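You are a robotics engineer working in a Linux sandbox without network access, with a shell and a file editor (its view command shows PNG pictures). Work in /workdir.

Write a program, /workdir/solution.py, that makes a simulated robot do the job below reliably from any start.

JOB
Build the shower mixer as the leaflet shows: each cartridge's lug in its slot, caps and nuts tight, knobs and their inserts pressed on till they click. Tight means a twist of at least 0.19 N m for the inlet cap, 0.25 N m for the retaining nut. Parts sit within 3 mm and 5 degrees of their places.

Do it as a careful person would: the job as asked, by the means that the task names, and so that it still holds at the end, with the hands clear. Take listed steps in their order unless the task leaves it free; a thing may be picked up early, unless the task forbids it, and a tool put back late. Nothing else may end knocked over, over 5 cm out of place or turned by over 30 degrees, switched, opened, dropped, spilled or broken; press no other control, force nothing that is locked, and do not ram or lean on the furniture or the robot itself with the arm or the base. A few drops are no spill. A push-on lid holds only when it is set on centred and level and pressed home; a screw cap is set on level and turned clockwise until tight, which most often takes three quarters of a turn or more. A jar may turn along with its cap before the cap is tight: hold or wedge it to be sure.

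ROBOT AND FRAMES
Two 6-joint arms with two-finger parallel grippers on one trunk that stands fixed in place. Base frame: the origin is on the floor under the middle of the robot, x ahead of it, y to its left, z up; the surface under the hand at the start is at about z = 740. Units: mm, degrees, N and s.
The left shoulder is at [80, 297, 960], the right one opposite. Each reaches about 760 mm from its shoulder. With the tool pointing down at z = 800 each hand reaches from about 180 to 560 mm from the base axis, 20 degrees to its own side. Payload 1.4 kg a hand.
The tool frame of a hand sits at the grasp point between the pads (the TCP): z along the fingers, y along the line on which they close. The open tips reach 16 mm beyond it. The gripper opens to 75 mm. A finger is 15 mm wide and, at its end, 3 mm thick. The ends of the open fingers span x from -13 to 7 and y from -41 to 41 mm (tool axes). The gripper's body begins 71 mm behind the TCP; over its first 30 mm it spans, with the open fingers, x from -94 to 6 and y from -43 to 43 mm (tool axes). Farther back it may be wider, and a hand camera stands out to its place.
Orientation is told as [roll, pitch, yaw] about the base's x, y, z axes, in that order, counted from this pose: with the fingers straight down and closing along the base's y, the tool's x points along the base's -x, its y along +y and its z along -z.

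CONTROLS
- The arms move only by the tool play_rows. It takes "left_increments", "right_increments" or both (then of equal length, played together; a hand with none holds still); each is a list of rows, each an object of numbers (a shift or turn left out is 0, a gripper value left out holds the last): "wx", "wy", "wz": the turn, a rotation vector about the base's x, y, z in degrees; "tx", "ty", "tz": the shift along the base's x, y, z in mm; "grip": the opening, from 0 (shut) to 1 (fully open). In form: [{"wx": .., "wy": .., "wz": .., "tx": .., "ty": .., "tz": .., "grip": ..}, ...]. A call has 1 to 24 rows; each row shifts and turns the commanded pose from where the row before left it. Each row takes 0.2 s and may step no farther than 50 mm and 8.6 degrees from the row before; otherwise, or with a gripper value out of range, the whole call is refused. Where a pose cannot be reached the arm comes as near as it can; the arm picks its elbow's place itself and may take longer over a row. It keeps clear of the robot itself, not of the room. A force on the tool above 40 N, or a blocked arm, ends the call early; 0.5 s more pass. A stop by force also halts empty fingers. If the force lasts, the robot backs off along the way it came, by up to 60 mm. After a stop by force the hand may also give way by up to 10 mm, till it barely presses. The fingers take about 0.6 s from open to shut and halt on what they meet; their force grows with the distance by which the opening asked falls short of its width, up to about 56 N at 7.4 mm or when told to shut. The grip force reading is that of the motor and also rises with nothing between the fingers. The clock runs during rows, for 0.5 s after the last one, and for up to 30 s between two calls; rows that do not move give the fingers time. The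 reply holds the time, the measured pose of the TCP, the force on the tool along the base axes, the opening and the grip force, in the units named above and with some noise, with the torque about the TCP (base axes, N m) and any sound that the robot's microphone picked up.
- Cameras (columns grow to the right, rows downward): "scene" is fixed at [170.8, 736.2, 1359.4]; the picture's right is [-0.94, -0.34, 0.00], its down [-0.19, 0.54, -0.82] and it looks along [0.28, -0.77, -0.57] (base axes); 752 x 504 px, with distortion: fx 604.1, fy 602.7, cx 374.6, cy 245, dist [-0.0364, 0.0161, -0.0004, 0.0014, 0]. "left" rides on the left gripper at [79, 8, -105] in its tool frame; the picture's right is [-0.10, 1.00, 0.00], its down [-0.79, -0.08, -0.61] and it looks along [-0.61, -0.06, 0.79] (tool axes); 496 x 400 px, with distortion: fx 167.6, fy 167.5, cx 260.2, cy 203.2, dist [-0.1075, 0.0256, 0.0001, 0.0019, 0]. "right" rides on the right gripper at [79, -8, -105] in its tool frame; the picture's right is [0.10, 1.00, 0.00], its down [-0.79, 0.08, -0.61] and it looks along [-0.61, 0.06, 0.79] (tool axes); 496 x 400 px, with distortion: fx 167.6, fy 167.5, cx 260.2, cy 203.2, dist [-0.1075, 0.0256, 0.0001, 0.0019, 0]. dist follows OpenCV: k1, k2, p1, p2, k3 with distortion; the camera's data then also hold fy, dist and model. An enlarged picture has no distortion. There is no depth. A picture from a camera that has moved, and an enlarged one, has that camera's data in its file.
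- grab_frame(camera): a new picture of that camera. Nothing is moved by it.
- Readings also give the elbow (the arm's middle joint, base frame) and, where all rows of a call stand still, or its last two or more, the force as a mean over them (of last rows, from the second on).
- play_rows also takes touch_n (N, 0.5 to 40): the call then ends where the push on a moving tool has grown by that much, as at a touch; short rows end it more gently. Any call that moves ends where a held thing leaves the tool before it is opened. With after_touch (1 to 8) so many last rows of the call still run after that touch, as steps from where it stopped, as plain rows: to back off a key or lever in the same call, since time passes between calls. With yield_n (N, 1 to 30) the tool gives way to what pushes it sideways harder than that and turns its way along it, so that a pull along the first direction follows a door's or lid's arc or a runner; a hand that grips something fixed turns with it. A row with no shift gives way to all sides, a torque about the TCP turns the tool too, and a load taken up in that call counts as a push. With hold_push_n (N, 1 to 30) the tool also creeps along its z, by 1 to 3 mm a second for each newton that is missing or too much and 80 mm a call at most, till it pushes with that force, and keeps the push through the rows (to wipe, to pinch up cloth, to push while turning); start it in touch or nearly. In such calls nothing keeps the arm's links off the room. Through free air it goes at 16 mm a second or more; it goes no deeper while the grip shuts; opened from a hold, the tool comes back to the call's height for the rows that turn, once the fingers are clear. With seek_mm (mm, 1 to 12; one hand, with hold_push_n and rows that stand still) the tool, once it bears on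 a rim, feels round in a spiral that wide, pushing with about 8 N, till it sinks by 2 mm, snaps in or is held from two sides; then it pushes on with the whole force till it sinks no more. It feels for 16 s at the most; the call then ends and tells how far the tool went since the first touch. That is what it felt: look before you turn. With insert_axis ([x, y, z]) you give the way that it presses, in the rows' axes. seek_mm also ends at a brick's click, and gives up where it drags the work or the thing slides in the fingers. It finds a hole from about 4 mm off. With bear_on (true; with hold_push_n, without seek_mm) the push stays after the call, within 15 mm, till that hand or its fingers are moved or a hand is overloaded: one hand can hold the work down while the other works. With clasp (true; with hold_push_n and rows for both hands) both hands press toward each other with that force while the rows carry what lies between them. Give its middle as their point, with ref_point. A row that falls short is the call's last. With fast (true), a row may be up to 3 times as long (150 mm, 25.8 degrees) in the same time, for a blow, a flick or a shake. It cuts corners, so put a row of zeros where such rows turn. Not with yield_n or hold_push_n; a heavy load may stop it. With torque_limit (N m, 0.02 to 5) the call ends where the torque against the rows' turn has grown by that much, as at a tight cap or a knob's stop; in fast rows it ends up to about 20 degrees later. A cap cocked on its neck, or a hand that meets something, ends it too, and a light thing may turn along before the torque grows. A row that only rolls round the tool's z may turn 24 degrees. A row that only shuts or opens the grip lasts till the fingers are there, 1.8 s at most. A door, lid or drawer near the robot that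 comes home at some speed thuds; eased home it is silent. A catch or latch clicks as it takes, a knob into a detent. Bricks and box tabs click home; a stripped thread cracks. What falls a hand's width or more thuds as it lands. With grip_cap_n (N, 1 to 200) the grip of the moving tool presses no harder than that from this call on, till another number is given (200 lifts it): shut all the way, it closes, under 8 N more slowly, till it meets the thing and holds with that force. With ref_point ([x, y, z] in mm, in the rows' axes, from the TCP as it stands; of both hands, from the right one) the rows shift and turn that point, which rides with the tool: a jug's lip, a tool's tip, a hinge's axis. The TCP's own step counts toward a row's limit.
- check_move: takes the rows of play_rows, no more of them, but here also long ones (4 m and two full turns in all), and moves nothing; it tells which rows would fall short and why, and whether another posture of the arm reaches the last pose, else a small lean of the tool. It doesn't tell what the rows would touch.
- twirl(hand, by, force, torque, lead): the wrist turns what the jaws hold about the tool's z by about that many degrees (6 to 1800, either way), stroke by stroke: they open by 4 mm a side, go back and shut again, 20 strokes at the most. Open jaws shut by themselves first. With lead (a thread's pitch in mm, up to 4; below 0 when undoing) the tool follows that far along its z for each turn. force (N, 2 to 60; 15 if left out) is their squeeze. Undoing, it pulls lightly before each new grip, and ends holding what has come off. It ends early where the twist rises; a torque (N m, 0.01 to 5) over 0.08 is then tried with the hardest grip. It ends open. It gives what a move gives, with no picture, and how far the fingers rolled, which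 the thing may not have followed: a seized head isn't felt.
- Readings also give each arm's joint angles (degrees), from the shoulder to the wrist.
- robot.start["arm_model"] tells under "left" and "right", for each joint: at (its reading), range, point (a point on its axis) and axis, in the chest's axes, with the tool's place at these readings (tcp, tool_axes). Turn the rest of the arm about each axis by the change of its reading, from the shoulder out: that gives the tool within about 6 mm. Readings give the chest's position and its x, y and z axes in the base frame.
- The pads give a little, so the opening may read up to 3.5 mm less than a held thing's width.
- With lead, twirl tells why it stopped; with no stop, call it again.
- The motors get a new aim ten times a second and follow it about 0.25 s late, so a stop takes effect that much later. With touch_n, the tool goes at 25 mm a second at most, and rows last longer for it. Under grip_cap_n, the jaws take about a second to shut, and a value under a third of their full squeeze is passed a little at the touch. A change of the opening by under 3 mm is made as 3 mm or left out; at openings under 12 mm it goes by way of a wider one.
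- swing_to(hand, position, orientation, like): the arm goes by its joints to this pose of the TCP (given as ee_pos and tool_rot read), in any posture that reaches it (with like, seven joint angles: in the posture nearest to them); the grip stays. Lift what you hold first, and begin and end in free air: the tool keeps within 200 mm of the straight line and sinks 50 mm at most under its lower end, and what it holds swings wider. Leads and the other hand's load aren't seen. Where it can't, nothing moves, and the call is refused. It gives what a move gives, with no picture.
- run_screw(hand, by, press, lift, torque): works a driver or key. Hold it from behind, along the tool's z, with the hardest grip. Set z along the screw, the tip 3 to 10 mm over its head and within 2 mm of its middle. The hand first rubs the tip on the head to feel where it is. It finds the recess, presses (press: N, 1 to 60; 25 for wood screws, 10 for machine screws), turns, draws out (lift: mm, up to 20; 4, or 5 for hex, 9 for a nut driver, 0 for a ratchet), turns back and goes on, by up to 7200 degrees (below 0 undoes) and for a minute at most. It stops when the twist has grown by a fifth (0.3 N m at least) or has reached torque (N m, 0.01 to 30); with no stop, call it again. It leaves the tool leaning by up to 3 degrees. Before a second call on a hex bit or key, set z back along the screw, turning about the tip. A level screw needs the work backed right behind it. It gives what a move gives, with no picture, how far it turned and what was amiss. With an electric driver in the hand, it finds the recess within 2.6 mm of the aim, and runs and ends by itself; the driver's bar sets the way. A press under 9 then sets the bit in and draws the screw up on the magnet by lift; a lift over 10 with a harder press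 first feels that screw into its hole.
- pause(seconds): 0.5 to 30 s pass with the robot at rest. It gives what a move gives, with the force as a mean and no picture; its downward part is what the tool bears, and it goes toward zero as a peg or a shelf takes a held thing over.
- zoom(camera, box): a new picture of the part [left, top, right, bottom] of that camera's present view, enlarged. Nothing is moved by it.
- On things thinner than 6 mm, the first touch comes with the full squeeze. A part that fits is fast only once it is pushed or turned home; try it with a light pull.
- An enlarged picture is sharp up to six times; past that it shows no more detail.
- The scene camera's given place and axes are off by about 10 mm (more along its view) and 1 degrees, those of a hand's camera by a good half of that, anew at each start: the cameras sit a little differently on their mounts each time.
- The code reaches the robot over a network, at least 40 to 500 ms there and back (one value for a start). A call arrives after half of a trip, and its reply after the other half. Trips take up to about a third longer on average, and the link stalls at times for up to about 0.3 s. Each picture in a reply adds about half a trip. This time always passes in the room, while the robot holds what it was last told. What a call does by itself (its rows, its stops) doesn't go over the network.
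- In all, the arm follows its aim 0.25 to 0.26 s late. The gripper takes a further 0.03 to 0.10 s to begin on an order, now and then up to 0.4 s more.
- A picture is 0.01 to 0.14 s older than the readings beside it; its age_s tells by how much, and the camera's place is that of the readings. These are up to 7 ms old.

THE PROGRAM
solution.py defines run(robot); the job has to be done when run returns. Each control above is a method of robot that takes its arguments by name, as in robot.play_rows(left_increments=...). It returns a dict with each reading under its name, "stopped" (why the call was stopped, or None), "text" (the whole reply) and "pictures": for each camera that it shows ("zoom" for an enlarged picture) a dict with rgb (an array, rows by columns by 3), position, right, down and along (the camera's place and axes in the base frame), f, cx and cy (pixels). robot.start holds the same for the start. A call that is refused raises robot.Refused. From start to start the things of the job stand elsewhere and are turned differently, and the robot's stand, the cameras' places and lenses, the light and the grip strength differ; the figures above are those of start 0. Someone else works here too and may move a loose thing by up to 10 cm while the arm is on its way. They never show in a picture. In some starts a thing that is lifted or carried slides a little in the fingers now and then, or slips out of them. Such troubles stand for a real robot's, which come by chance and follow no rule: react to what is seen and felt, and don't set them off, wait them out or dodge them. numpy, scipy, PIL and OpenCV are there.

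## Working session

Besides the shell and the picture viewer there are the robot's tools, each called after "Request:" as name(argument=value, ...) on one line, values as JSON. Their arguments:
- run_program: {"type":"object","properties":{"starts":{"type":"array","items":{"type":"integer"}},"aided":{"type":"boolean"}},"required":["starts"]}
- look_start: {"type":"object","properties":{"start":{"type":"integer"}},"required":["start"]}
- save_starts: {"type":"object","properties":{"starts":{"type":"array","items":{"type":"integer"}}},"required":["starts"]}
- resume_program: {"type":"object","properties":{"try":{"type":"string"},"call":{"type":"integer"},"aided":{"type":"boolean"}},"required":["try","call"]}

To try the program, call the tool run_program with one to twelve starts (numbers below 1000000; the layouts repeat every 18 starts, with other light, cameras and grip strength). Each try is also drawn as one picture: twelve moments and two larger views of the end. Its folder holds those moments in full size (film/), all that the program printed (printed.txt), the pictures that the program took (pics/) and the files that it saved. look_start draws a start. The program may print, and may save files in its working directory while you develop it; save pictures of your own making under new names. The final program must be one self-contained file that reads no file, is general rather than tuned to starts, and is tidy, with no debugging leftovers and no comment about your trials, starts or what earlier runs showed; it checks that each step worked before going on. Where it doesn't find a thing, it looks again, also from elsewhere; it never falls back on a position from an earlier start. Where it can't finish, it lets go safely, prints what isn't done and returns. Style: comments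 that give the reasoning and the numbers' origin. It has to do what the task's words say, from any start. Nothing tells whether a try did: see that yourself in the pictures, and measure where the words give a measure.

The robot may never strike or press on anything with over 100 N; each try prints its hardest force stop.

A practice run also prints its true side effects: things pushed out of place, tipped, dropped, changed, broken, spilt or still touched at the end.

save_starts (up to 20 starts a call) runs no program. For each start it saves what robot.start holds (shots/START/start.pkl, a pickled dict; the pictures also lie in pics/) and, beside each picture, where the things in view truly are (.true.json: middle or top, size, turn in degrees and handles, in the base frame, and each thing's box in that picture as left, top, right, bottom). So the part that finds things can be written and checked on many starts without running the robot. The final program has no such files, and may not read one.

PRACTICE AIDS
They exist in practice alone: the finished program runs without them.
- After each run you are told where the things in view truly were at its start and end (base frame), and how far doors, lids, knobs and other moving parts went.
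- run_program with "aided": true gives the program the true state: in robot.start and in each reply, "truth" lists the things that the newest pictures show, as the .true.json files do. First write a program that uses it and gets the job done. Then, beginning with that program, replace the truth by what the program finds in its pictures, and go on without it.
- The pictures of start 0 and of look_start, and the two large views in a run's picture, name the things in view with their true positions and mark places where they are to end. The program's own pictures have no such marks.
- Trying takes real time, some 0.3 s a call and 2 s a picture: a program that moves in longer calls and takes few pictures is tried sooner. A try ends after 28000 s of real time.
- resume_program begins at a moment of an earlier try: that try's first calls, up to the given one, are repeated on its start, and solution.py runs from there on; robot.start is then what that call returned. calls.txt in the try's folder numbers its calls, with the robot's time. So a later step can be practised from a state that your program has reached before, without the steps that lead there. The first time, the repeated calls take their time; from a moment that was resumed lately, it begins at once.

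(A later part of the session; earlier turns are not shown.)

View /workdir/tmp/m.png

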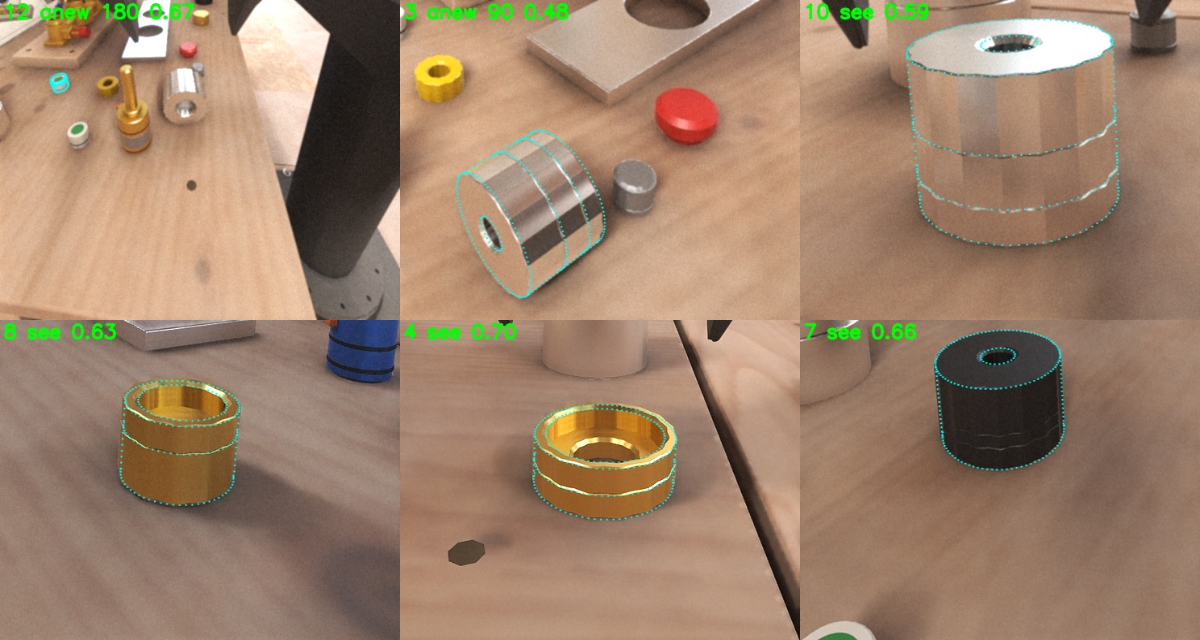

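```bash
cd /workdir; cp -r src old/src_068; wc -l src/*.py; cat src/03_models.py
```

```text
   143 src/01_geometry.py
   335 src/02_vision.py
   170 src/03_models.py
   403 src/04_hand.py
   219 src/05_survey.py
   373 src/06_bench.py
   479 src/07_skills.py
   188 src/08_job.py
  2310 total
# ---------------------------------------------------------------------------------------------
# The mixer, its parts and the gripper, as measured in the cameras' pictures.
#
# All work is planned in the frame of the mixer's body: the origin is on the table under its
# middle, x points away from the robot, y toward the hot (red) side and z up.
# ---------------------------------------------------------------------------------------------

INLET_Y, INLET_TOP, INLET_BORE = 94.0, 55.8, 8.6
SEAT_Y, SEAT_TOP = 37.0, 64.0
PIPE_CAP = np.array([-40.8, INLET_Y, 34.5])     # the red one; the blue one is its mirror image
BOARD_TOP = 15.8
BOARD = Shape().box((-45.9, -135.8, 0), (49.3, 135.8, BOARD_TOP))       # the body is screwed to it
WHOLE_BODY = corners_of((-50, -145, 0), (50, 145, 70))


def body_shape():
    body = Shape().add(BOARD).box((-15, -109, BOARD_TOP), (15, 109, 22), edges=False)
    body.lathe([(9.95, -INLET_Y, INLET_Y)], at=(0, 0, PIPE_CAP[2]), axis=EY)
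    for side in (1, -1):
        body.lathe([(13.4, 22, 50), (10.8, 50, INLET_TOP)], [(INLET_BORE, INLET_TOP)],
                   at=(0, side * INLET_Y, 0))
        body.lathe([(24.3, 26.7, 48.5), (18.85, 48.5, 56.4), (15.6, 56.4, SEAT_TOP)],
                   [(13.7, SEAT_TOP)], at=(0, side * SEAT_Y, 0))
        pipe = (0, side * INLET_Y, PIPE_CAP[2])
        body.lathe([(8.3, -45.9, -36.2)], at=pipe, axis=EX)
        body.lathe([(8, -36.2, -24), (12, -24, 0)], at=pipe, axis=EX, edges=False)
    return body


# The leaflet leans back behind the body. These are its corners, from the middle of its foot.
LEAFLET_HALF, LEAFLET_TOP = 205, np.array([145.0, 0, 266])
LEAFLET = Shape().block(np.array([corner + side * (LEAFLET_HALF + 6) * EY for side in (1, -1)
                                  for corner in (-8 * EX, LEAFLET_TOP - 8 * EX, 210 * EX)]))
HIGH_TABLE = Shape().box((-55, 360, 0), (600, 900, 195), edges=False)       # it stands on the left


def on_table(points):
    """Whether points lie over the table, or over the bench that joins it on the right."""
    x, y = points[..., 0], points[..., 1]
    return (x > -280) & (x < 190) & (y > -410) & (y < 334)


class Kind:
    """A sort of part.

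    steps: (radius, from, to) up its axis. marks: further circles (radius, at) that show.
    patch: a circle on it whose colour tells it from others, and colour: the ranges in which that
    patch's tints lie, over those of the table's wood. hold: how far above its foot the fingertips
    end, which is as low as leaves free what has to go into its place.
    """

    def __init__(self, name, steps, marks, patch, colour, hold, squeeze=200):
        self.name, self.shape = name, Shape().lathe(steps, marks)
        self.hull = np.vstack([circle(r, z) for r, low, high in steps for z in (low, high)])
        self.widest = max(steps)
        self.radius, self.height = self.widest[0], max(steps[-1][2], patch[1])
        self.width = 2 * max(r for r, _, top in steps if top > hold)
        self.hold, self.squeeze, self.colour = hold, squeeze, np.array(colour)
        self.patch = circle(*patch)
        self.round = True                       # whether it is the same from all sides
        self.proper, self.tilt = self, 0        # see `fallen`
        self.falls = []

    def fallen(self, tilt, hues=None):
        """This kind tipped over toward x, as a kind of its own. It is held by its widest step."""
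        radius, low, high = self.widest
        middle = max((low + high) / 2, 8)
        tipped = Pose(R=rot(tilt * EY)) @ Pose(-middle * EZ)
        rest = tipped.shifted(-tipped(self.hull)[:, 2].min() * EZ)
        kind = copy.copy(self)
        kind.tilt, kind.round, kind.falls = tilt, tilt == 180, []
        kind.shape, kind.hull = Shape().add(self.shape, rest), rest(self.hull)
        kind.radius, kind.height = np.linalg.norm(kind.hull[:, :2], axis=1).max(), kind.hull[:, 2].max()
        kind.width, kind.hold = 2 * radius, max(2.5, rest(middle * EZ)[2] - (3 if kind.round else 9))
        # Its flank has about the hue of its top, but any brightness.
        kind.patch = rest(circle(radius, (low + 3 * high) / 4))
        kind.colour = np.vstack([(hues or self.colour[:2]) + np.array([-0.08, 0.08]), (-9, 9)])
        return kind

    @property
    def opening(self):
        return self.width + 16

    def likeness(self, tints):
        """From 0 to 1. Shadows change the brightness far more than the hue."""
        beyond = np.maximum(np.maximum(self.colour[:, 0] - tints, tints - self.colour[:, 1]), 0)
        return np.exp(-0.5 * ((beyond / (0.08, 0.08, 0.3)) ** 2).sum(-1))


BRASS = (-0.1, 0.25), (0.3, 0.65), (-0.6, 0.9)
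BLUE = (-0.75, -0.28), (-0.95, -0.45), (-0.8, 0.2)
INSERT = [(8.5, 0, 7), (13, 7, 13.3), (10.4, 13.3, 15.8)]

# The thin plastic of valve and filter gets about half of the full squeeze.
VALVE = Kind("check valve", [(8.05, 0.9, 14.3)], [(5.55, 15), (8.1, 4.05), (8.1, 5.55)],
             (3, 15), [(-1.2, -0.55), (0.1, 0.55), (-0.4, 0.4)], 8, squeeze=30)
FILTER = Kind("inlet filter", [(7.9, 0.65, 12.6)], [(6.4, 13.65)],
              (3, 13.65), [(-0.28, -0.1), (-0.28, -0.1), (-0.5, 0.3)], 7.5, squeeze=30)
CAP = Kind("inlet cap", [(14.7, 0, 19.25)], [(14.7, 6.75), (11.4, 0)], (8, 19.25), BRASS, 7)
THERMOSTAT = Kind("thermostatic cartridge", [(13, 0, 37.5), (7.8, 37.5, 42), (4.9, 42, 80)],
                  [(13, 3.1), (13, 5), (13, 24), (13, 26)], (13, 31), BRASS, 50)
DIVERTER = Kind("diverter cartridge", [(13, 0, 26), (7.6, 26, 30.5), (4.9, 30.5, 68)],
                [(13, 4), (13, 5.7), (13, 13), (13, 14.7)], (13, 20), BLUE, 38)
NUT = Kind("retaining nut", [(19.1, 0, 12.65)], [(8.55, 12.65), (19.1, 6.7), (16.1, 0)],
           (14, 12.65), BRASS, 5)
RING = Kind("temperature stop ring", [(11.55, 0, 10.75)], [(5.9, 10.75), (5.9, 0)],
            (9, 10.75), [(-0.08, 0.15), (0.8, 1.8), (-0.1, 0.7)], 4)
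SLEEVE = Kind("trim sleeve", [(24.5, 0, 25.8), (22.5, 25.8, 41.7)], [(20, 41.7), (20, 0)],
              (10, 41.7), [(-0.1, 0.1), (-0.1, 0.1), (-1.4, -0.4)], 28)
HEAT_KNOB = Kind("temperature knob", [(20.8, 0, 31.6)],
                 [(10.4, 31.6), (20.8, 14.6), (20.8, 24.8), (5.8, 0)],
                 (15.5, 31.6), [(-0.25, 0.03), (-0.25, 0.03), (-0.45, 0.9)], 12)
FLOW_KNOB = Kind("flow knob", [(20.8, 0, 26)], [(10.4, 26), (5.8, 0)],
                 (15.5, 26), [(-0.22, -0.04), (-0.22, -0.04), (-1.4, -0.75)], 10)
RED_INSERT = Kind("red knob insert", INSERT, [],
                  (6, 15.8), [(0.65, 1.2), (-0.2, 0.05), (-1.1, -0.3)], 8)
BLUE_INSERT = Kind("blue knob insert", INSERT, [], (6, 15.8), BLUE, 8)

# The plate mirrors anything, so it has no colour. It is too long to span and too wide to reach
# across, and is held by the web between its holes, with a finger in each.
PLATE = Kind("face plate", [(13.3, 0, 9)], [], (0, 9), [(-9, 9)] * 3, 5)
PLATE.shape, PLATE.radius = Shape().box((-30, -116, 0), (30, 116, 9)), 120
PLATE.hull, PLATE.round = np.mgrid[-30:31:20, -116:117:29, 0:10:9].reshape(3, -1).T, False
PLATE.shape.circles += [(np.array([0, y, 9]), EZ, 23.3) for y in (SEAT_Y, -SEAT_Y)]

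# How a dropped part may come to rest. Filter and ring look the same either way up, a cartridge
# cannot stand on its stem, and an insert also rests on the rims of both its head and its stem.
for _kind, _tilts in ((FILTER, [90]), (RING, [90]), (THERMOSTAT, [90]), (DIVERTER, [90]),
                      (CAP, [90, 180]), (NUT, [90, 180]), (SLEEVE, [90, 180]),
                      (HEAT_KNOB, [90, 180]), (FLOW_KNOB, [90, 180]),
                      (RED_INSERT, [57, 90, 180]), (BLUE_INSERT, [57, 90, 180])):
    _kind.falls = [_kind.fallen(tilt) for tilt in _tilts]
VALVE.falls = [VALVE.fallen(tilt, [(-0.2, -0.05)] * 2) for tilt in (90, 180)]     # its flank is white

# A finger, in the tool's frame but with y counted outward from its pad. The first six corners
# make the outline that its camera sees.
FINGER = np.array([(6.85, 20.6, -42.7), (7, 7.5, -11.3), (7, 2.7, 16), (7, -0.1, 16),
                   (-6.7, -0.1, 16), (-45.6, 1.7, -30), (-6.7, 2.7, 16), (7, 0, -71),
                   (7, 31, -60), (-80, 0, -71), (-80, 12, -71)])
TIP_EDGES = np.array([(7.0, 0, 16), (-6.7, 0, 16)])     # lowest when leaning ahead, and back
FINGER_EDGES = np.array([(0, 1), (1, 2), (2, 6), (6, 5), (1, 5), (0, 5), (0, 8), (3, 4), (4, 5),
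                         (5, 9), (8, 10), (3, 7)])


def gripper_shape(width):
    """The gripper, opened to `width`, in the tool's frame."""
    gripper = Shape().box((-94, -60, -200), (12, 60, -62), edges=False)
    for side in (1, -1):
        corners = (FINGER + EY * width / 2) * (1, side, 1)
        gripper.block(corners[1:8]).block(corners[[0, 1, 5, 7, 8, 9, 10]])
        gripper.lines += list(zip(corners[:5], corners[1:6]))
    return gripper


def hand_balls(width):
    """The hand as balls (x, y, z, radius) in the tool's frame, to keep it clear of things.

    The camera's count 5 mm larger than they are, since its place on the hand is less sure.
    """
    finger = np.array([a + share * (b - a)
                       for a, b in FINGER[FINGER_EDGES]
                       for share in (0, 0.25, 0.5, 0.75)]) + EY * width / 2
    balls = [np.c_[finger * (1, side, 1), np.zeros(len(finger))] for side in (1, -1)]
    balls += [(x, y, -86, 19) for x in (-76, -44, -12) for y in (-26, 0, 26)]
    balls += [(-43, 0, -125, 33), (-43, 0, -170, 45), (-43, 0, -220, 50)]
    balls += [(-93, -42, -167, 35), (-108, 0, -167, 35), (-93, 42, -167, 35)]   # the wrist's motor
    balls += [(10, 0, -128, 14), (35, 0, -124, 14), (60, 0, -120, 16), (86, 0, -114, 27)]
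    return np.vstack(balls)
```

```bash
cd /workdir; cat src/05_survey.py
```

```text
# ---------------------------------------------------------------------------------------------
# Finding the body and the loose parts.
# ---------------------------------------------------------------------------------------------

def guess_body(picture):
    """The body's rough pose: a row of brass on a bare board, a red cap and a blue cap before it."""
    tints = picture.tints() - np.median(picture.tints(), axis=(0, 1))
    brass = np.clip(tints[..., 1] / 0.5, 0, 1)
    red = np.clip((tints[..., 0] - np.maximum(tints[..., 1], 0)) / 0.5, 0, 1)
    blue = np.clip(-tints[..., 0] / 0.5, 0, 1)
    brass, red, blue = (cv2.GaussianBlur(m, (0, 0), picture.f / 150) for m in (brass, red, blue))
    signs = [(brass, 1, [(0, y, 40) for y in np.linspace(-INLET_Y, INLET_Y, 11)]),
             (brass, -1, [(-40, y, 15) for y in (-60, 0, 60)] + [(0, -128, 15), (0, 128, 15)]),
             (red, 0.7, [PIPE_CAP]), (blue, 0.7, [PIPE_CAP * (1, -1, 1)])]
    grid = np.mgrid[400:700:4, -300:300:4, 0:1].reshape(3, -1).T
    best = (-np.inf, None)
    # The readings are still uncorrected here, so the height is in doubt too.
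    for yaw, height in itertools.product(range(-24, 25, 4), (-30, 0, 30)):
        pose = Pose(height * EZ, rot(yaw * EZ))
        score = sum(weight * picture.sample(image, picture.pixels(pose(points)[:, None] + grid)).mean(0)
                    for image, weight, points in signs)
        if score.max() > best[0]:
            best = (score.max(), pose.shifted(grid[score.argmax()]))
    score, pose = best
    ray = pose(30 * EZ) - picture.camera.p
    return score, pose.shifted(-ray * pose.p[2] / ray[2])


def find_body(hand):
    """Makes the body's frame the hand's frame. Tells whether the body was found."""
    picture = hand.look(corners_of((460, -240, 30), (620, 200, 30)))
    score, pose = guess_body(picture)
    if score < 0.7:
        return False
    hand.stand = pose.inverse() @ hand.stand
    body = body_shape()
    for tries in (5, 1):
        picture = hand.look(WHOLE_BODY)
        fit = hand.sight(picture, body, Pose(), 35 * EZ, tries=tries)
        hand.learn(fit)
    log('body', score, pose.p, fit.support)  #D
    return fit.support > 0.4


def find_leaflet(pictures):
    """The pose of the leaflet's foot: inside its outline the paper is paler than what is outside."""
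    up = unit(LEAFLET_TOP)
    outline = [(y * EY, up) for y in range(-195, 196, 15)]
    outline += [(side * LEAFLET_HALF * EY + k * up, -side * EY)
                for side in (1, -1) for k in range(10, 70, 5)]
    points, inward = map(np.array, zip(*outline))
    shifts = np.mgrid[77:138:3, -120:121:3, 0:1].reshape(3, -1).T
    best = (-np.inf, None)
    for yaw in range(-10, 11, 2):
        inside, outside = (upright(np.zeros(3), yaw)(points + way * inward)[:, None] + shifts
                           for way in (3, -3))
        scores = np.zeros(len(shifts))
        for picture in pictures:
            paler = (picture.tints_at(inside) - picture.tints_at(outside)) @ (-1, -1, 1)
            shown = np.all(np.abs(picture.pixels(inside) - picture.size / 2) < picture.size / 2, -1)
            scores += (np.clip(paler, -0.3, 0.3) * shown).sum(0)
        if scores.max() > best[0]:
            best = (scores.max(), upright(shifts[scores.argmax()], yaw))
    log('leaflet', best[0], best[1].p, yaw_of(best[1]))  #D
    return best[1]


class Part:
    """A part and where it is."""

    def __init__(self, kind, pose):
        self.kind, self.pose = kind, pose

    def box(self, margin=0.0):
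        """The corners of a box round it, to aim a picture at."""
        half = np.array([30, 116] if self.kind is PLATE else [self.kind.radius] * 2) + margin
        return self.pose(corners_of(np.r_[-half, 0], np.r_[half, self.kind.height]))


def shape_of(parts, edges=True):
    shape = Shape()
    for part in parts:
        shape.add(part.kind.shape, part.pose, edges)
    return shape


def on_foot(pose, z=0.0):
    """The pose, set exactly upright on the table, or on what is z high."""
    return upright(np.r_[pose.p[:2], z], yaw_of(pose))


def doubt_of(kind, shift, settled):
    """The covariance of a resting part's pose, if its place is in doubt by `shift`."""
    turn = settled if kind.round else min(np.degrees(shift / kind.radius), 10)
    return spread_of((shift, shift, settled), (settled, settled, turn))


SURE = 0.42     # a part's own edges rate 0.5 to 0.8; knots, shadows and other parts mostly less


def share_shown(picture, part, cover):
    eye = picture.camera.p
    points = part.pose(part.kind.shape.edges(part.pose.inverse()(eye), 3)[0])
    return np.mean(picture.shows(points) & ~cover.hides(points, eye))


def in_view(picture, part, cover):
    """Whether enough of the part shows, and finely enough, to judge it."""
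    return (share_shown(picture, part, cover) > (0.45 if part.kind is PLATE else 0.7)
            and picture.detail(part.pose.p) > 1.0)


def colour_match(picture, part, cover):
    eye, kind = picture.camera.p, part.kind
    points = part.pose(kind.patch[~kind.shape.hides(kind.patch, part.pose.inverse()(eye))])
    points = points[picture.shows(points) & ~cover.hides(points, eye)]
    if kind is PLATE or len(points) == 0:
        return float(kind is PLATE)
    return kind.likeness(np.median(picture.tints_at(points), axis=0))


def rate(picture, part, cover, doubt=2.0):
    """How sure it is that the part stands about there, by edges and colour, and just where."""
    fit = Fit([picture], part.kind.shape, part.pose, doubt_of(part.kind, doubt, 0.5),
              part.pose.p, cover).search().refine((2.5, 1.6, 1.1))
    sure = fit.support * colour_match(picture, Part(part.kind, fit.pose), cover)
    return sure, on_foot(fit.pose, part.pose.p[2])


def likely_spots(picture, kind, shape, cover, ledges=(), yaws=(0,)):
    """The poses at which the shape's edges show best, the colour being right, best first.

    They are on the table, or on one of the `ledges`: low things, each a shape and its height.
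    """
    cell, eye, found = 30, picture.camera.p, []
    centres = np.mgrid[-270:190:cell, -390:331:cell, 0:1].reshape(3, -1).T.astype(float)
    shifts = np.mgrid[-cell / 2:cell / 2:1.5, -cell / 2:cell / 2:1.5, 0:1].reshape(3, -1).T
    size = min(kind.proper.widest[0], kind.height / 2)
    for centre in centres[picture.shows(centres + kind.height / 2 * EZ, -30)]:
        spots = centre + shifts
        for ledge, height in ledges:
            spots[ledge.distance(spots + EZ) < 0, 2] = height
        spots = spots[on_table(spots) & (cover.distance(spots + size * EZ) > size - 1)]
        for pose in (upright(centre, yaw) for yaw in yaws if len(spots) and picture.detail(centre) > 1):
            patch = kind.patch @ pose.R.T
            tints = picture.tints_at(spots + patch[np.argmax(patch @ (eye - centre))])
            fitting = spots[kind.likeness(tints) > 0.3]
            if len(fitting):
                points, tangents = shape.edges(pose.inverse()(eye), 4)
                scores = picture.place_scores(pose(points), tangents @ pose.R.T, fitting - centre)
                found.append((scores.max(), Pose(fitting[scores.argmax()], pose.R)))
    poses = []
    for score, pose in sorted(found, key=lambda entry: -entry[0]):
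        if (score > 0.25 and len(poses) < 5 and not any(alike(pose, other, 12) for other in poses)
                and not cover.hides(pose([kind.height * EZ]), eye)[0]):
            poses.append(pose)
    return poses


def alike(pose, other, distance):
    return np.linalg.norm(pose.p - other.p) < distance and abs(wrap(yaw_of(pose) - yaw_of(other))) < 25


def likely_poses(picture, kind, cover, ledges):
    if kind.round:
        return likely_spots(picture, kind, kind.shape, cover, ledges)[:3]
    if kind is not PLATE:
        return likely_spots(picture, kind, kind.shape, cover, ledges, range(0, 360, 15))
    # Find one of the plate's holes, then turn the plate about it till the rest fits too.
    hole = Shape()
    hole.circles.append((PLATE.height * EZ, EZ, PLATE.shape.circles[0][2]))
    points, tangents = PLATE.shape.edges(1e4 * EZ, 6)
    best = []
    for spot in likely_spots(picture, PLATE, hole, cover)[:2]:
        poses = [upright(spot.p, yaw) @ Pose(SEAT_Y * EY) for yaw in np.arange(0, 360, 1.5)]
        scores = [picture.place_scores(pose(points), tangents @ pose.R.T, np.zeros((1, 3)))[0]
                  for pose in poses]
        best.append(poses[int(np.argmax(scores))])
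    return best


def identify(pictures, wanted, known, cover, fallen=True):
    """Finds parts of the kinds wanted, beside those that are known. They may have fallen over.

    A template also fits pieces of other things, but seldom from two sides. So each candidate is
    rated in all pictures that show it, and of two rivals the one that explains more edges wins.
    """
    ledges = [(shape_of([part]), PLATE.height) for part in known if part.kind is PLATE]
    ledges += [(BOARD, BOARD_TOP)] * fallen
    kinds = [way for kind in dict.fromkeys(wanted) for way in [kind] + fallen * kind.falls]
    rated = []
    for picture, kind in itertools.product(pictures, kinds):
        for pose in likely_poses(picture, kind, cover, ledges):
            part = Part(kind, pose)
            if (any(other.kind is kind and alike(other.pose, pose, 5) for _, other, _ in rated)
                    or not in_view(picture, part, cover)):
                continue
            sure, part.pose = rate(picture, part, cover)
            if sure > SURE:
                views = [(view.detail(pose.p) ** 2, rate(view, part, cover, 3)[0])
                         for view in pictures if view is not picture and in_view(view, part, cover)]
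                weights, rates = zip((picture.detail(pose.p) ** 2, sure), *views)
                sure = np.average(rates, weights=weights)
                length = len(kind.shape.edges(pose.inverse()(picture.camera.p), 2)[0])
                rated.append(((sure - SURE + 0.08) * np.sqrt(length), part, picture.camera.p))
                part.sure = sure  #D
    identify.rated = rated  #D
    chosen, wanted = [], list(wanted)
    for evidence, part, eye in sorted(rated, key=lambda entry: -entry[0]):
        kind, others = part.kind, shape_of(known + chosen)
        middle = kind.hull.mean(0)
        inside = np.vstack([middle + share * (kind.hull - middle) for share in (0.1, 0.4, 0.7)])
        if (evidence > 0 and kind.proper in wanted and others.distance(part.pose(inside)).min() > 0
                and not others.hides(part.pose([kind.patch.mean(0)]), eye)[0]):
            chosen.append(part)
            wanted.remove(kind.proper)
    return chosen
```

```bash
cd /workdir; cat src/06_bench.py
```

```text
# ---------------------------------------------------------------------------------------------
# The bench: what stands where, and how the hands get about between it.
# ---------------------------------------------------------------------------------------------

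# The left hand's views of its half of the table: TCP, yaw, lean, and the tiles (x, x, y, y) that
# are enlarged, each to about two pixels a millimetre. The last view sees behind the body.
VIEWS = [((-215, 165, 200), -8, 18, [(-280, -130, -25, 170), (-280, -130, 145, 335),
                                     (-160, -25, -25, 170), (-160, -25, 145, 335)]),
         ((-90, 225, 190), -5, 28, [(-60, 60, 130, 335), (30, 160, 130, 335)]),
         ((35, 70, 190), -45, 26, [(45, 115, -35, 150)])]
LEANS = (30, 25, 35, 20, 40, 15, 44, 47)    # beyond 47 degrees the camera is lower than the tips
AROUND = np.array([0, -20, 20, -40, 40, -60, 60, -80, 80, -100, 100])     # yaws, from straight out
TRUNK = Shape().box((-200, -450, 0), (160, 450, 852))     # base frame; the arms will not enter it
CRUISE = 95         # what travels stays this high: over the tallest part, wherever that is put


def grasp_pose(foot, hold, yaw, lean):
    """The tool with its lowest corner `hold` above a part's foot and just short of its axis."""
    axes = tool_axes(yaw, lean)
    short = np.copysign(np.clip(1.7 / np.tan(np.radians(abs(lean) + 0.1)), 3, 7), lean)
    corner = foot + hold * EZ - short * rot(yaw * EZ)[:, 0]
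    return Pose(corner - axes @ TIP_EDGES[int(lean < 0)], axes)


def resting_pose(hull, spot, axes):
    """The tool's pose at which what it holds (`hull`, in the tool's frame) rests on a spot."""
    hull = hull @ axes.T
    lowest = min(hull[:, 2].min(), (TIP_EDGES @ axes.T)[:, 2].min() - 2)
    return Pose(spot - np.r_[hull[:, :2].mean(0), lowest], axes)


def room_for(balls, tool, obstacles):
    """The least gap between the hand and the obstacles."""
    return (obstacles.distance(tool(balls[:, :3])) - balls[:, 3]).min()


class Bench:
    def __init__(self, robot):
        self.hands = [Hand(robot, side) for side in ("left", "right")]
        self.loose, self.fitted = [], []
        self.unfinished = []    # the part that is on the mixer but not yet home, if there is one
        self.leaflet = Pose(110 * EX)
        self.busy = None        # the one hand that is not parked

    def mixer(self):
        return body_shape().add(shape_of(self.fitted))

    def scenery(self):
        """What stands fixed, and may hide loose parts."""
        return self.mixer().add(LEAFLET, self.leaflet).add(HIGH_TABLE)

    def obstacles(self, but=()):
        return self.scenery().add(shape_of(part for part in self.loose if part not in but))

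    # Getting about.

    def use(self, hand):
        """One hand works at a time; the other waits beside the robot."""
        if self.busy not in (None, hand):
            self.park(self.busy)
        self.busy = hand

    def park(self, hand):
        self.travel(hand, Pose(hand.stand((290, hand.outward * 380, 1010)), tool_axes(0, 20)))
        self.busy = None

    def travel(self, hand, goal):
        """Goes straight up, across at the least height that clears everything, and down."""
        self.use(hand)
        balls, start = hand_balls(hand.width), hand.tool
        obstacles = self.obstacles().add(shape_of(self.unfinished))
        if hand.load:
            points = hand.held(hand.load.kind.hull)
            balls = np.vstack([balls, np.c_[points, np.zeros(len(points))]])

        def raised(pose, height):
            lowest = (pose(balls[:, :3])[:, 2] - balls[:, 3]).min()
            return hand.within_reach(pose.shifted(max(0, height - lowest) * EZ))

        for height in range(CRUISE, 260, 15):
            goals = [raised(start, height), raised(goal, height)]
            way = hand.route(goals)[len(hand.route(goals[:1])) - 1:]
            way += [a.moved(a.twist_to(b) / 2) for a, b in zip(way, way[1:])]
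            if min(room_for(balls, pose, obstacles) for pose in way) > 12:
                break
        hand.go(*goals, goal)

    def rise(self, hand, by):
        hand.slide(hand.within_reach(hand.tool.shifted(by * EZ)), step=8)

    # Looking.

    def fix(self, hand, points=WHOLE_BODY, cover=None):
        """Corrects the hand's errors by a look at the mixer. Gives the picture."""
        doubt = hand.doubt
        for tries, more_doubt in ((1, 0), (3, 0.05), (5, 0.5)):
            points = points if tries == 1 else WHOLE_BODY
            hand.doubt = hand.doubt + more_doubt * hand.first_doubt()
            picture = hand.look(points)
            fit = hand.sight(picture, self.mixer(), Pose(), points.mean(0), tries=tries, cover=cover)
            log(' fix', hand.side, fit.support, fit.count, fit.twist)  #D
            if fit.support > SURE and fit.count > 100:
                hand.learn(fit)
                return picture
            snap(picture, [(self.mixer(), fit.pose)], 'POOR FIX')  #D
        hand.doubt = doubt
        raise Trouble("the mixer was not seen where it should be")

    def get_ready(self):
        """Finds each camera's place on its hand, and the mixer."""
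        for hand in self.hands:
            hand.go(Pose((290, hand.outward * 380, 270), tool_axes(0, 20)))
        for hand in self.hands:
            self.use(hand)
            for y, yaw in ((120, -8), (190, -25), (60, 5)):
                hand.stand, hand.errors = Pose((0, 0, -740)), np.zeros(24)
                hand.doubt = hand.first_doubt()
                hand.go(Pose((255, hand.outward * y, 265), tool_axes(hand.outward * yaw, 32)))
                if hand.find_camera() > 0.6 and find_body(hand):
                    break
            else:
                raise Hopeless("the mixer's body was not found")
            yield hand

    def scan(self, hand, shift=(0, 0, 0)):
        """Pictures of the hand's half of the table."""
        mirror, pictures = np.array([1, hand.outward, 1]), []
        hand.open(FULL_WIDTH)
        for p, yaw, lean, tiles in VIEWS:
            view = Pose((p + np.array(shift)) * mirror, tool_axes(hand.outward * yaw, lean))
            self.travel(hand, hand.within_reach(self.off_the_robot(hand, view)))
            self.fix(hand)
            pictures += [hand.look(corners_of((x0, y0, 15), (x1, y1, 15)) * mirror)
                         for x0, x1, y0, y1 in tiles]
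        grid = np.mgrid[-270:100:8, -330:330:8, 0:1].reshape(3, -1).T.astype(float)
        grid = grid[BOARD.distance(grid) > 2]
        tints = [view.tints_at(grid[view.shows(grid)]) for view in pictures[:4]]
        hand.wood = hand.wood + np.median(np.vstack(tints), axis=0)
        for picture in pictures:
            picture.wood = hand.wood
            stash(picture, hand, 'scan')  #D
        return pictures

    @staticmethod
    def off_the_robot(hand, pose):
        """The pose, pushed out as far as keeps the hand's camera off its own shoulder."""
        gap = np.linalg.norm((pose.p - hand.stand(FOOT[hand.side]))[:2])
        return pose.shifted(-max(0, 265 - gap) * hand.inward(pose.p))

    def missing(self):
        """The kinds of the parts that are neither fitted nor known to be on the table."""
        kinds = [step.kind for step in STEPS]
        for part in self.loose + self.fitted + [hand.load for hand in self.hands if hand.load]:
            kinds.remove(part.kind.proper)
        return kinds

    def take_stock(self, pictures, fallen=True):
        found = identify(pictures, self.missing(), self.loose, self.scenery(), fallen)
        self.loose += found
        log('found', [(p.kind.name, p.kind.tilt, round(float(p.sure), 2), p.pose.p.round().tolist()) for p in found], 'missing', [k.name for k in self.missing()])  #D

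    def look_for(self, kind):
        """Goes over the whole table again, each time from other places, till a lost part shows."""
        for shift in ((0, 0, 0), (30, -45, 25), (-20, 40, -15)):
            for hand in sorted(self.hands, key=lambda hand: hand is not self.busy):
                self.take_stock(self.scan(hand, shift))
                if kind not in self.missing():
                    return
        if not any(part.kind.proper is kind for part in self.loose):
            raise Hopeless(f"no {kind.name} was found")

    def vantage(self, hand, part, yaw):
        """A pose from which a loose part shows: the way the hand will come, or else steeper."""
        foot, heading = part.pose.p, hand.heading(part.pose.p)
        poses = [grasp_pose(foot - 50 * rot(yaw * EZ)[:, 0], 115, yaw, 30)]
        poses += [grasp_pose(foot, height, heading + turn, 22)
                  for height in (150, 210) for turn in (0, 30, -30)]
        poses = [hand.within_reach(self.off_the_robot(hand, pose)) for pose in poses]
        balls, obstacles = hand_balls(hand.width), self.obstacles()
        return max(poses, key=lambda pose: (
            room_for(balls, pose, obstacles) > 15,
            min(share_shown(hand.view_from(pose), part, self.obstacles([part])), 0.85)))

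    def review(self, hand, around):
        """Checks the loose parts near a point and follows up any that someone has moved.

        Tells whether all are where they were.
        """
        if hand.view_from(hand.tool).shows(np.linspace(-100 * EY, 100 * EY) + 50 * EZ).mean() > 0.6:
            self.fix(hand, cover=shape_of(self.loose, edges=False))
        picture = hand.look(around + corners_of((-110, -115, 10), (90, 115, 30)))
        stash(picture, hand, 'review')  #D
        gone = []
        for part in self.loose:
            cover = self.obstacles([part])
            if in_view(picture, part, cover):
                sure, pose = rate(picture, part, cover, 4)
                if sure > SURE - 0.08:
                    part.pose = pose
                else:
                    log('  gone?', part.kind.name, sure, part.pose.p)  #D
                    gone.append(part)
        stayed = [part for part in self.loose if part not in gone]
        wanted = [part.kind.proper for part in gone] + self.missing()
        closer = [hand.look(around + corners_of((x - 55, y - 55, 0), (x + 55, y + 55, 25)))
                  for x, y in ((0, 0), (-55, -60), (-55, 60), (45, -60), (45, 60)) if wanted]
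        found = identify([picture] + closer, wanted, stayed, self.scenery())
        for view in closer: stash(view, hand, 'closer')  #D
        for new in found:
            twins = [part for part in gone if part.kind.proper is new.kind.proper]
            log('  seen anew', new.kind.name, new.kind.tilt, new.sure, new.pose.p, yaw_of(new.pose))  #D
            snap(max([picture] + closer, key=lambda v: v.detail(new.pose.p) * v.shows(new.pose.p[None], 30)[0]), [(new.kind.shape, new.pose)], 'anew %d %.2f' % (new.kind.tilt, new.sure))  #D
            if twins:
                gone.remove(twins[0])
                self.loose.remove(twins[0])
            self.loose.append(new)
        return not found

    # Choosing how to stand the hand.

    @staticmethod
    def strain(hand, tool, balls, obstacles):
        """How awkward a pose is: tight, near the end of the reach, or with the wrist twisted."""
        q = hand.angles_for(tool)
        if not hand.reaches(q):
            return np.inf
        room = min(room_for(balls, tool, obstacles),
                   room_for(balls, arm_chain(hand.side, q)[2], TRUNK))
        if room < 1.5:
            return np.inf
        return (6 * np.exp(-room / 4) + 2 * np.exp((ELBOW_STRAIGHT + 24 - q[2]) / 10)
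                + (q[4] / 30) ** 2 + (q[5] / 50) ** 2)

    def best_yaw(self, hand, lean, kind, pose, obstacles):
        """The least strain with which the hand holds such a part at a pose, and at what yaw."""
        heading, balls = hand.heading(pose.p), hand_balls(kind.opening)
        if not kind.round:
            yaws = [heading + wrap(2 * (yaw_of(pose) - heading)) / 2]
        else:
            yaws = heading + np.array([0, -10, 10, -20, 20, -32, 32, -45, 45, -60, 60, -75, 75])
        if not hand.reaches(hand.angles_for(grasp_pose(pose.p, kind.hold, heading, lean))):
            return np.inf, heading
        best = (np.inf, heading)
        for yaw in yaws:
            tool = grasp_pose(pose.p, kind.hold, yaw, lean)
            best = min(best, (self.strain(hand, tool, balls, obstacles), yaw))
            if best[0] < 0.7:
                break
        return best

    def plan_move(self, part, goal, but=()):
        """The easiest way for one hand to take a part to a pose. A part stays upright, so the
        hand leans the same at both ends."""
        obstacles = self.obstacles([part, *but])
        best = Move(np.inf, part, None, 0, 0, 0)
        for lean, hand in itertools.product(LEANS, self.hands):
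            strain = ((lean - 30) / 10) ** 2
            if strain < best.strain:
                there, last = self.best_yaw(hand, lean, part.kind, goal, obstacles)
                if strain + there < best.strain:
                    here, first = self.best_yaw(hand, lean, part.kind, part.pose, obstacles)
                    if strain + there + here < best.strain:
                        best = Move(strain + there + here, part, hand, lean, first, last)
        return best

    def plan_shift(self, part, goal=None, away=None):
        """A move to a free spot in front of the body, from where the goal is within easy reach."""
        obstacles, kind = self.obstacles([part]), part.kind
        spots = np.mgrid[-225:-70:15, -270:271:15, 0:1].reshape(3, -1).T.astype(float)
        ends = [y * EY for y in (-90, -45, 0, 45, 90)] if kind is PLATE else [np.zeros(3)]
        free = np.min([obstacles.distance(spots + end + 5 * EZ) for end in ends], axis=0)
        free -= 40 if kind is PLATE else kind.radius
        between = np.mean([hand.stand((400, 0, 740)) for hand in self.hands], axis=0)
        merit = np.minimum(free, 35) - np.linalg.norm(spots - between, axis=1) / 10
        merit[(free < 12) | (np.linalg.norm(spots - part.pose.p, axis=1) < 50)] = -np.inf
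        if away is not None:
            merit[np.linalg.norm(spots - away, axis=1) < 160] = -np.inf
        best = (None, None, np.inf)
        for _ in range(5):
            spot = spots[merit.argmax()]
            if merit.max() == -np.inf or best[2] < 6:
                break
            merit[np.linalg.norm(spots - spot, axis=1) < 45] = -np.inf
            move = self.plan_move(part, Pose(spot))
            strain = move.strain
            if goal and strain < np.inf:
                strain += self.plan_move(Part(kind, Pose(spot)), goal, [part]).strain
            if strain < best[2]:
                best = (move, spot, strain)
        return best

    def plan_righting(self, part):
        """A move, and the spot where it ends, that brings a fallen part nearer to standing.

        Near the table the hand can lean from 36 degrees back to 44 ahead. That tips a part by
        nearly a quarter turn, and it falls the rest of the way by itself. A lying part needs less
        than one that is upside down. Where the hand cannot take it at either end of that swing,
        it is first brought to where it can.
        """
        kind, obstacles = part.kind, self.obstacles([part])
        # Leaning back brings the far edge of the gripper's body to about 20 mm over the table.
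        balls = np.vstack([hand_balls(kind.opening), [(-94, y, -71, 12) for y in range(-40, 41, 20)]])
        back, ahead = {57: (-15, 35), 90: (-26, 44), 180: (-36, 44)}[kind.tilt]

        def strain(hand, tool, balls=balls):
            if not hand.reaches(hand.angles_for(tool.shifted(CRUISE * EZ))):
                return np.inf
            return self.strain(hand, tool, balls, obstacles)

        # Each way to take it: the hand's yaw, and the lean at which the part can then be tipped.
        picks = []
        for hand in self.hands:
            if kind.round:
                ways = itertools.product(hand.heading(part.pose.p) + AROUND, (back, ahead))
            else:
                ways = (yaw_of(part.pose), back), (wrap(yaw_of(part.pose) + 180), ahead)
            for (yaw, tipping), lean in itertools.product(ways, (None, 30, 15, 0)):
                lean = tipping if lean is None else lean
                tool = grasp_pose(part.pose.p, kind.hold, yaw, lean)
                penalty = 25 if lean != tipping else 10 if lean < -30 else 0
                picks.append((strain(hand, tool) + penalty, hand, tool, lean, tipping))
        spots = self.free_spots(part, 15)
        best = (Move(np.inf, part, None, 0, 0, 0), None)
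        for here, hand, tool, lean, tipping in sorted(picks, key=lambda pick: pick[0])[:5]:
            end = back + ahead - lean if lean == tipping else lean
            hull = (tool.inverse() @ part.pose)(kind.hull)
            laden = np.vstack([balls, np.c_[hull, np.full(len(hull), 6)]])
            for spot, aside in itertools.product(spots, AROUND):
                if here >= best[0].strain - 3:
                    break
                last = hand.heading(spot) + aside
                total = here + strain(hand, resting_pose(hull, spot, tool_axes(last, end)), laden)
                if total < best[0].strain and (lean != tipping or kind.round):
                    # It has to be taken again from there, to be tipped (further).
                    total += min(strain(hand, grasp_pose(spot, 3, last, tipping)),
                                 25 if lean == tipping else np.inf)
                if total < best[0].strain:
                    best = (Move(total, part, hand, lean, yaw_of(tool), last, end - lean), spot)
        return best

    def free_spots(self, part, count):
        """Spots in front of the body with room for a part, far apart, the roomiest first."""
        spots = np.mgrid[-215:-70:15, -270:271:15, 0:1].reshape(3, -1).T.astype(float)
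        free = self.obstacles([part]).distance(spots + 5 * EZ) - part.kind.proper.radius
        chosen = []
        for spot in spots[np.argsort(-free)][:np.sum(free > 12)]:
            if all(np.linalg.norm(spot - other) > 35 for other in chosen):
                chosen.append(spot)
        return chosen[:count]

    def plan_turning(self, part):
        """The hand, its lean and the yaws that give the longest easy stroke round a part."""
        balls, obstacles, best = hand_balls(part.kind.opening), self.obstacles(), (-np.inf,)
        for lean, hand in itertools.product(LEANS, self.hands):
            yaws = [hand.heading(part.pose.p)] * 2
            for end, step in enumerate((5, -5)):
                for yaw in yaws[end] + step * np.arange(11):
                    tool = grasp_pose(part.pose.p, part.kind.hold, yaw, lean)
                    if self.strain(hand, tool, balls, obstacles) > 6:
                        break
                    yaws[end] = yaw
            merit = yaws[0] - yaws[1] - 1.5 * abs(lean - 30) + (hand is self.busy)
            if yaws[0] > yaws[1] and merit > best[0]:
                best = (merit, hand, lean, *yaws)
        if len(best) == 1:
            raise Trouble(f"no hand has room to turn the {part.kind.name}")
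        return best[1:]


# first, last: the tool's yaws at both ends. turn: how much further it leans at the end.
Move = namedtuple("Move", "strain part hand lean first last turn", defaults=[0])
```

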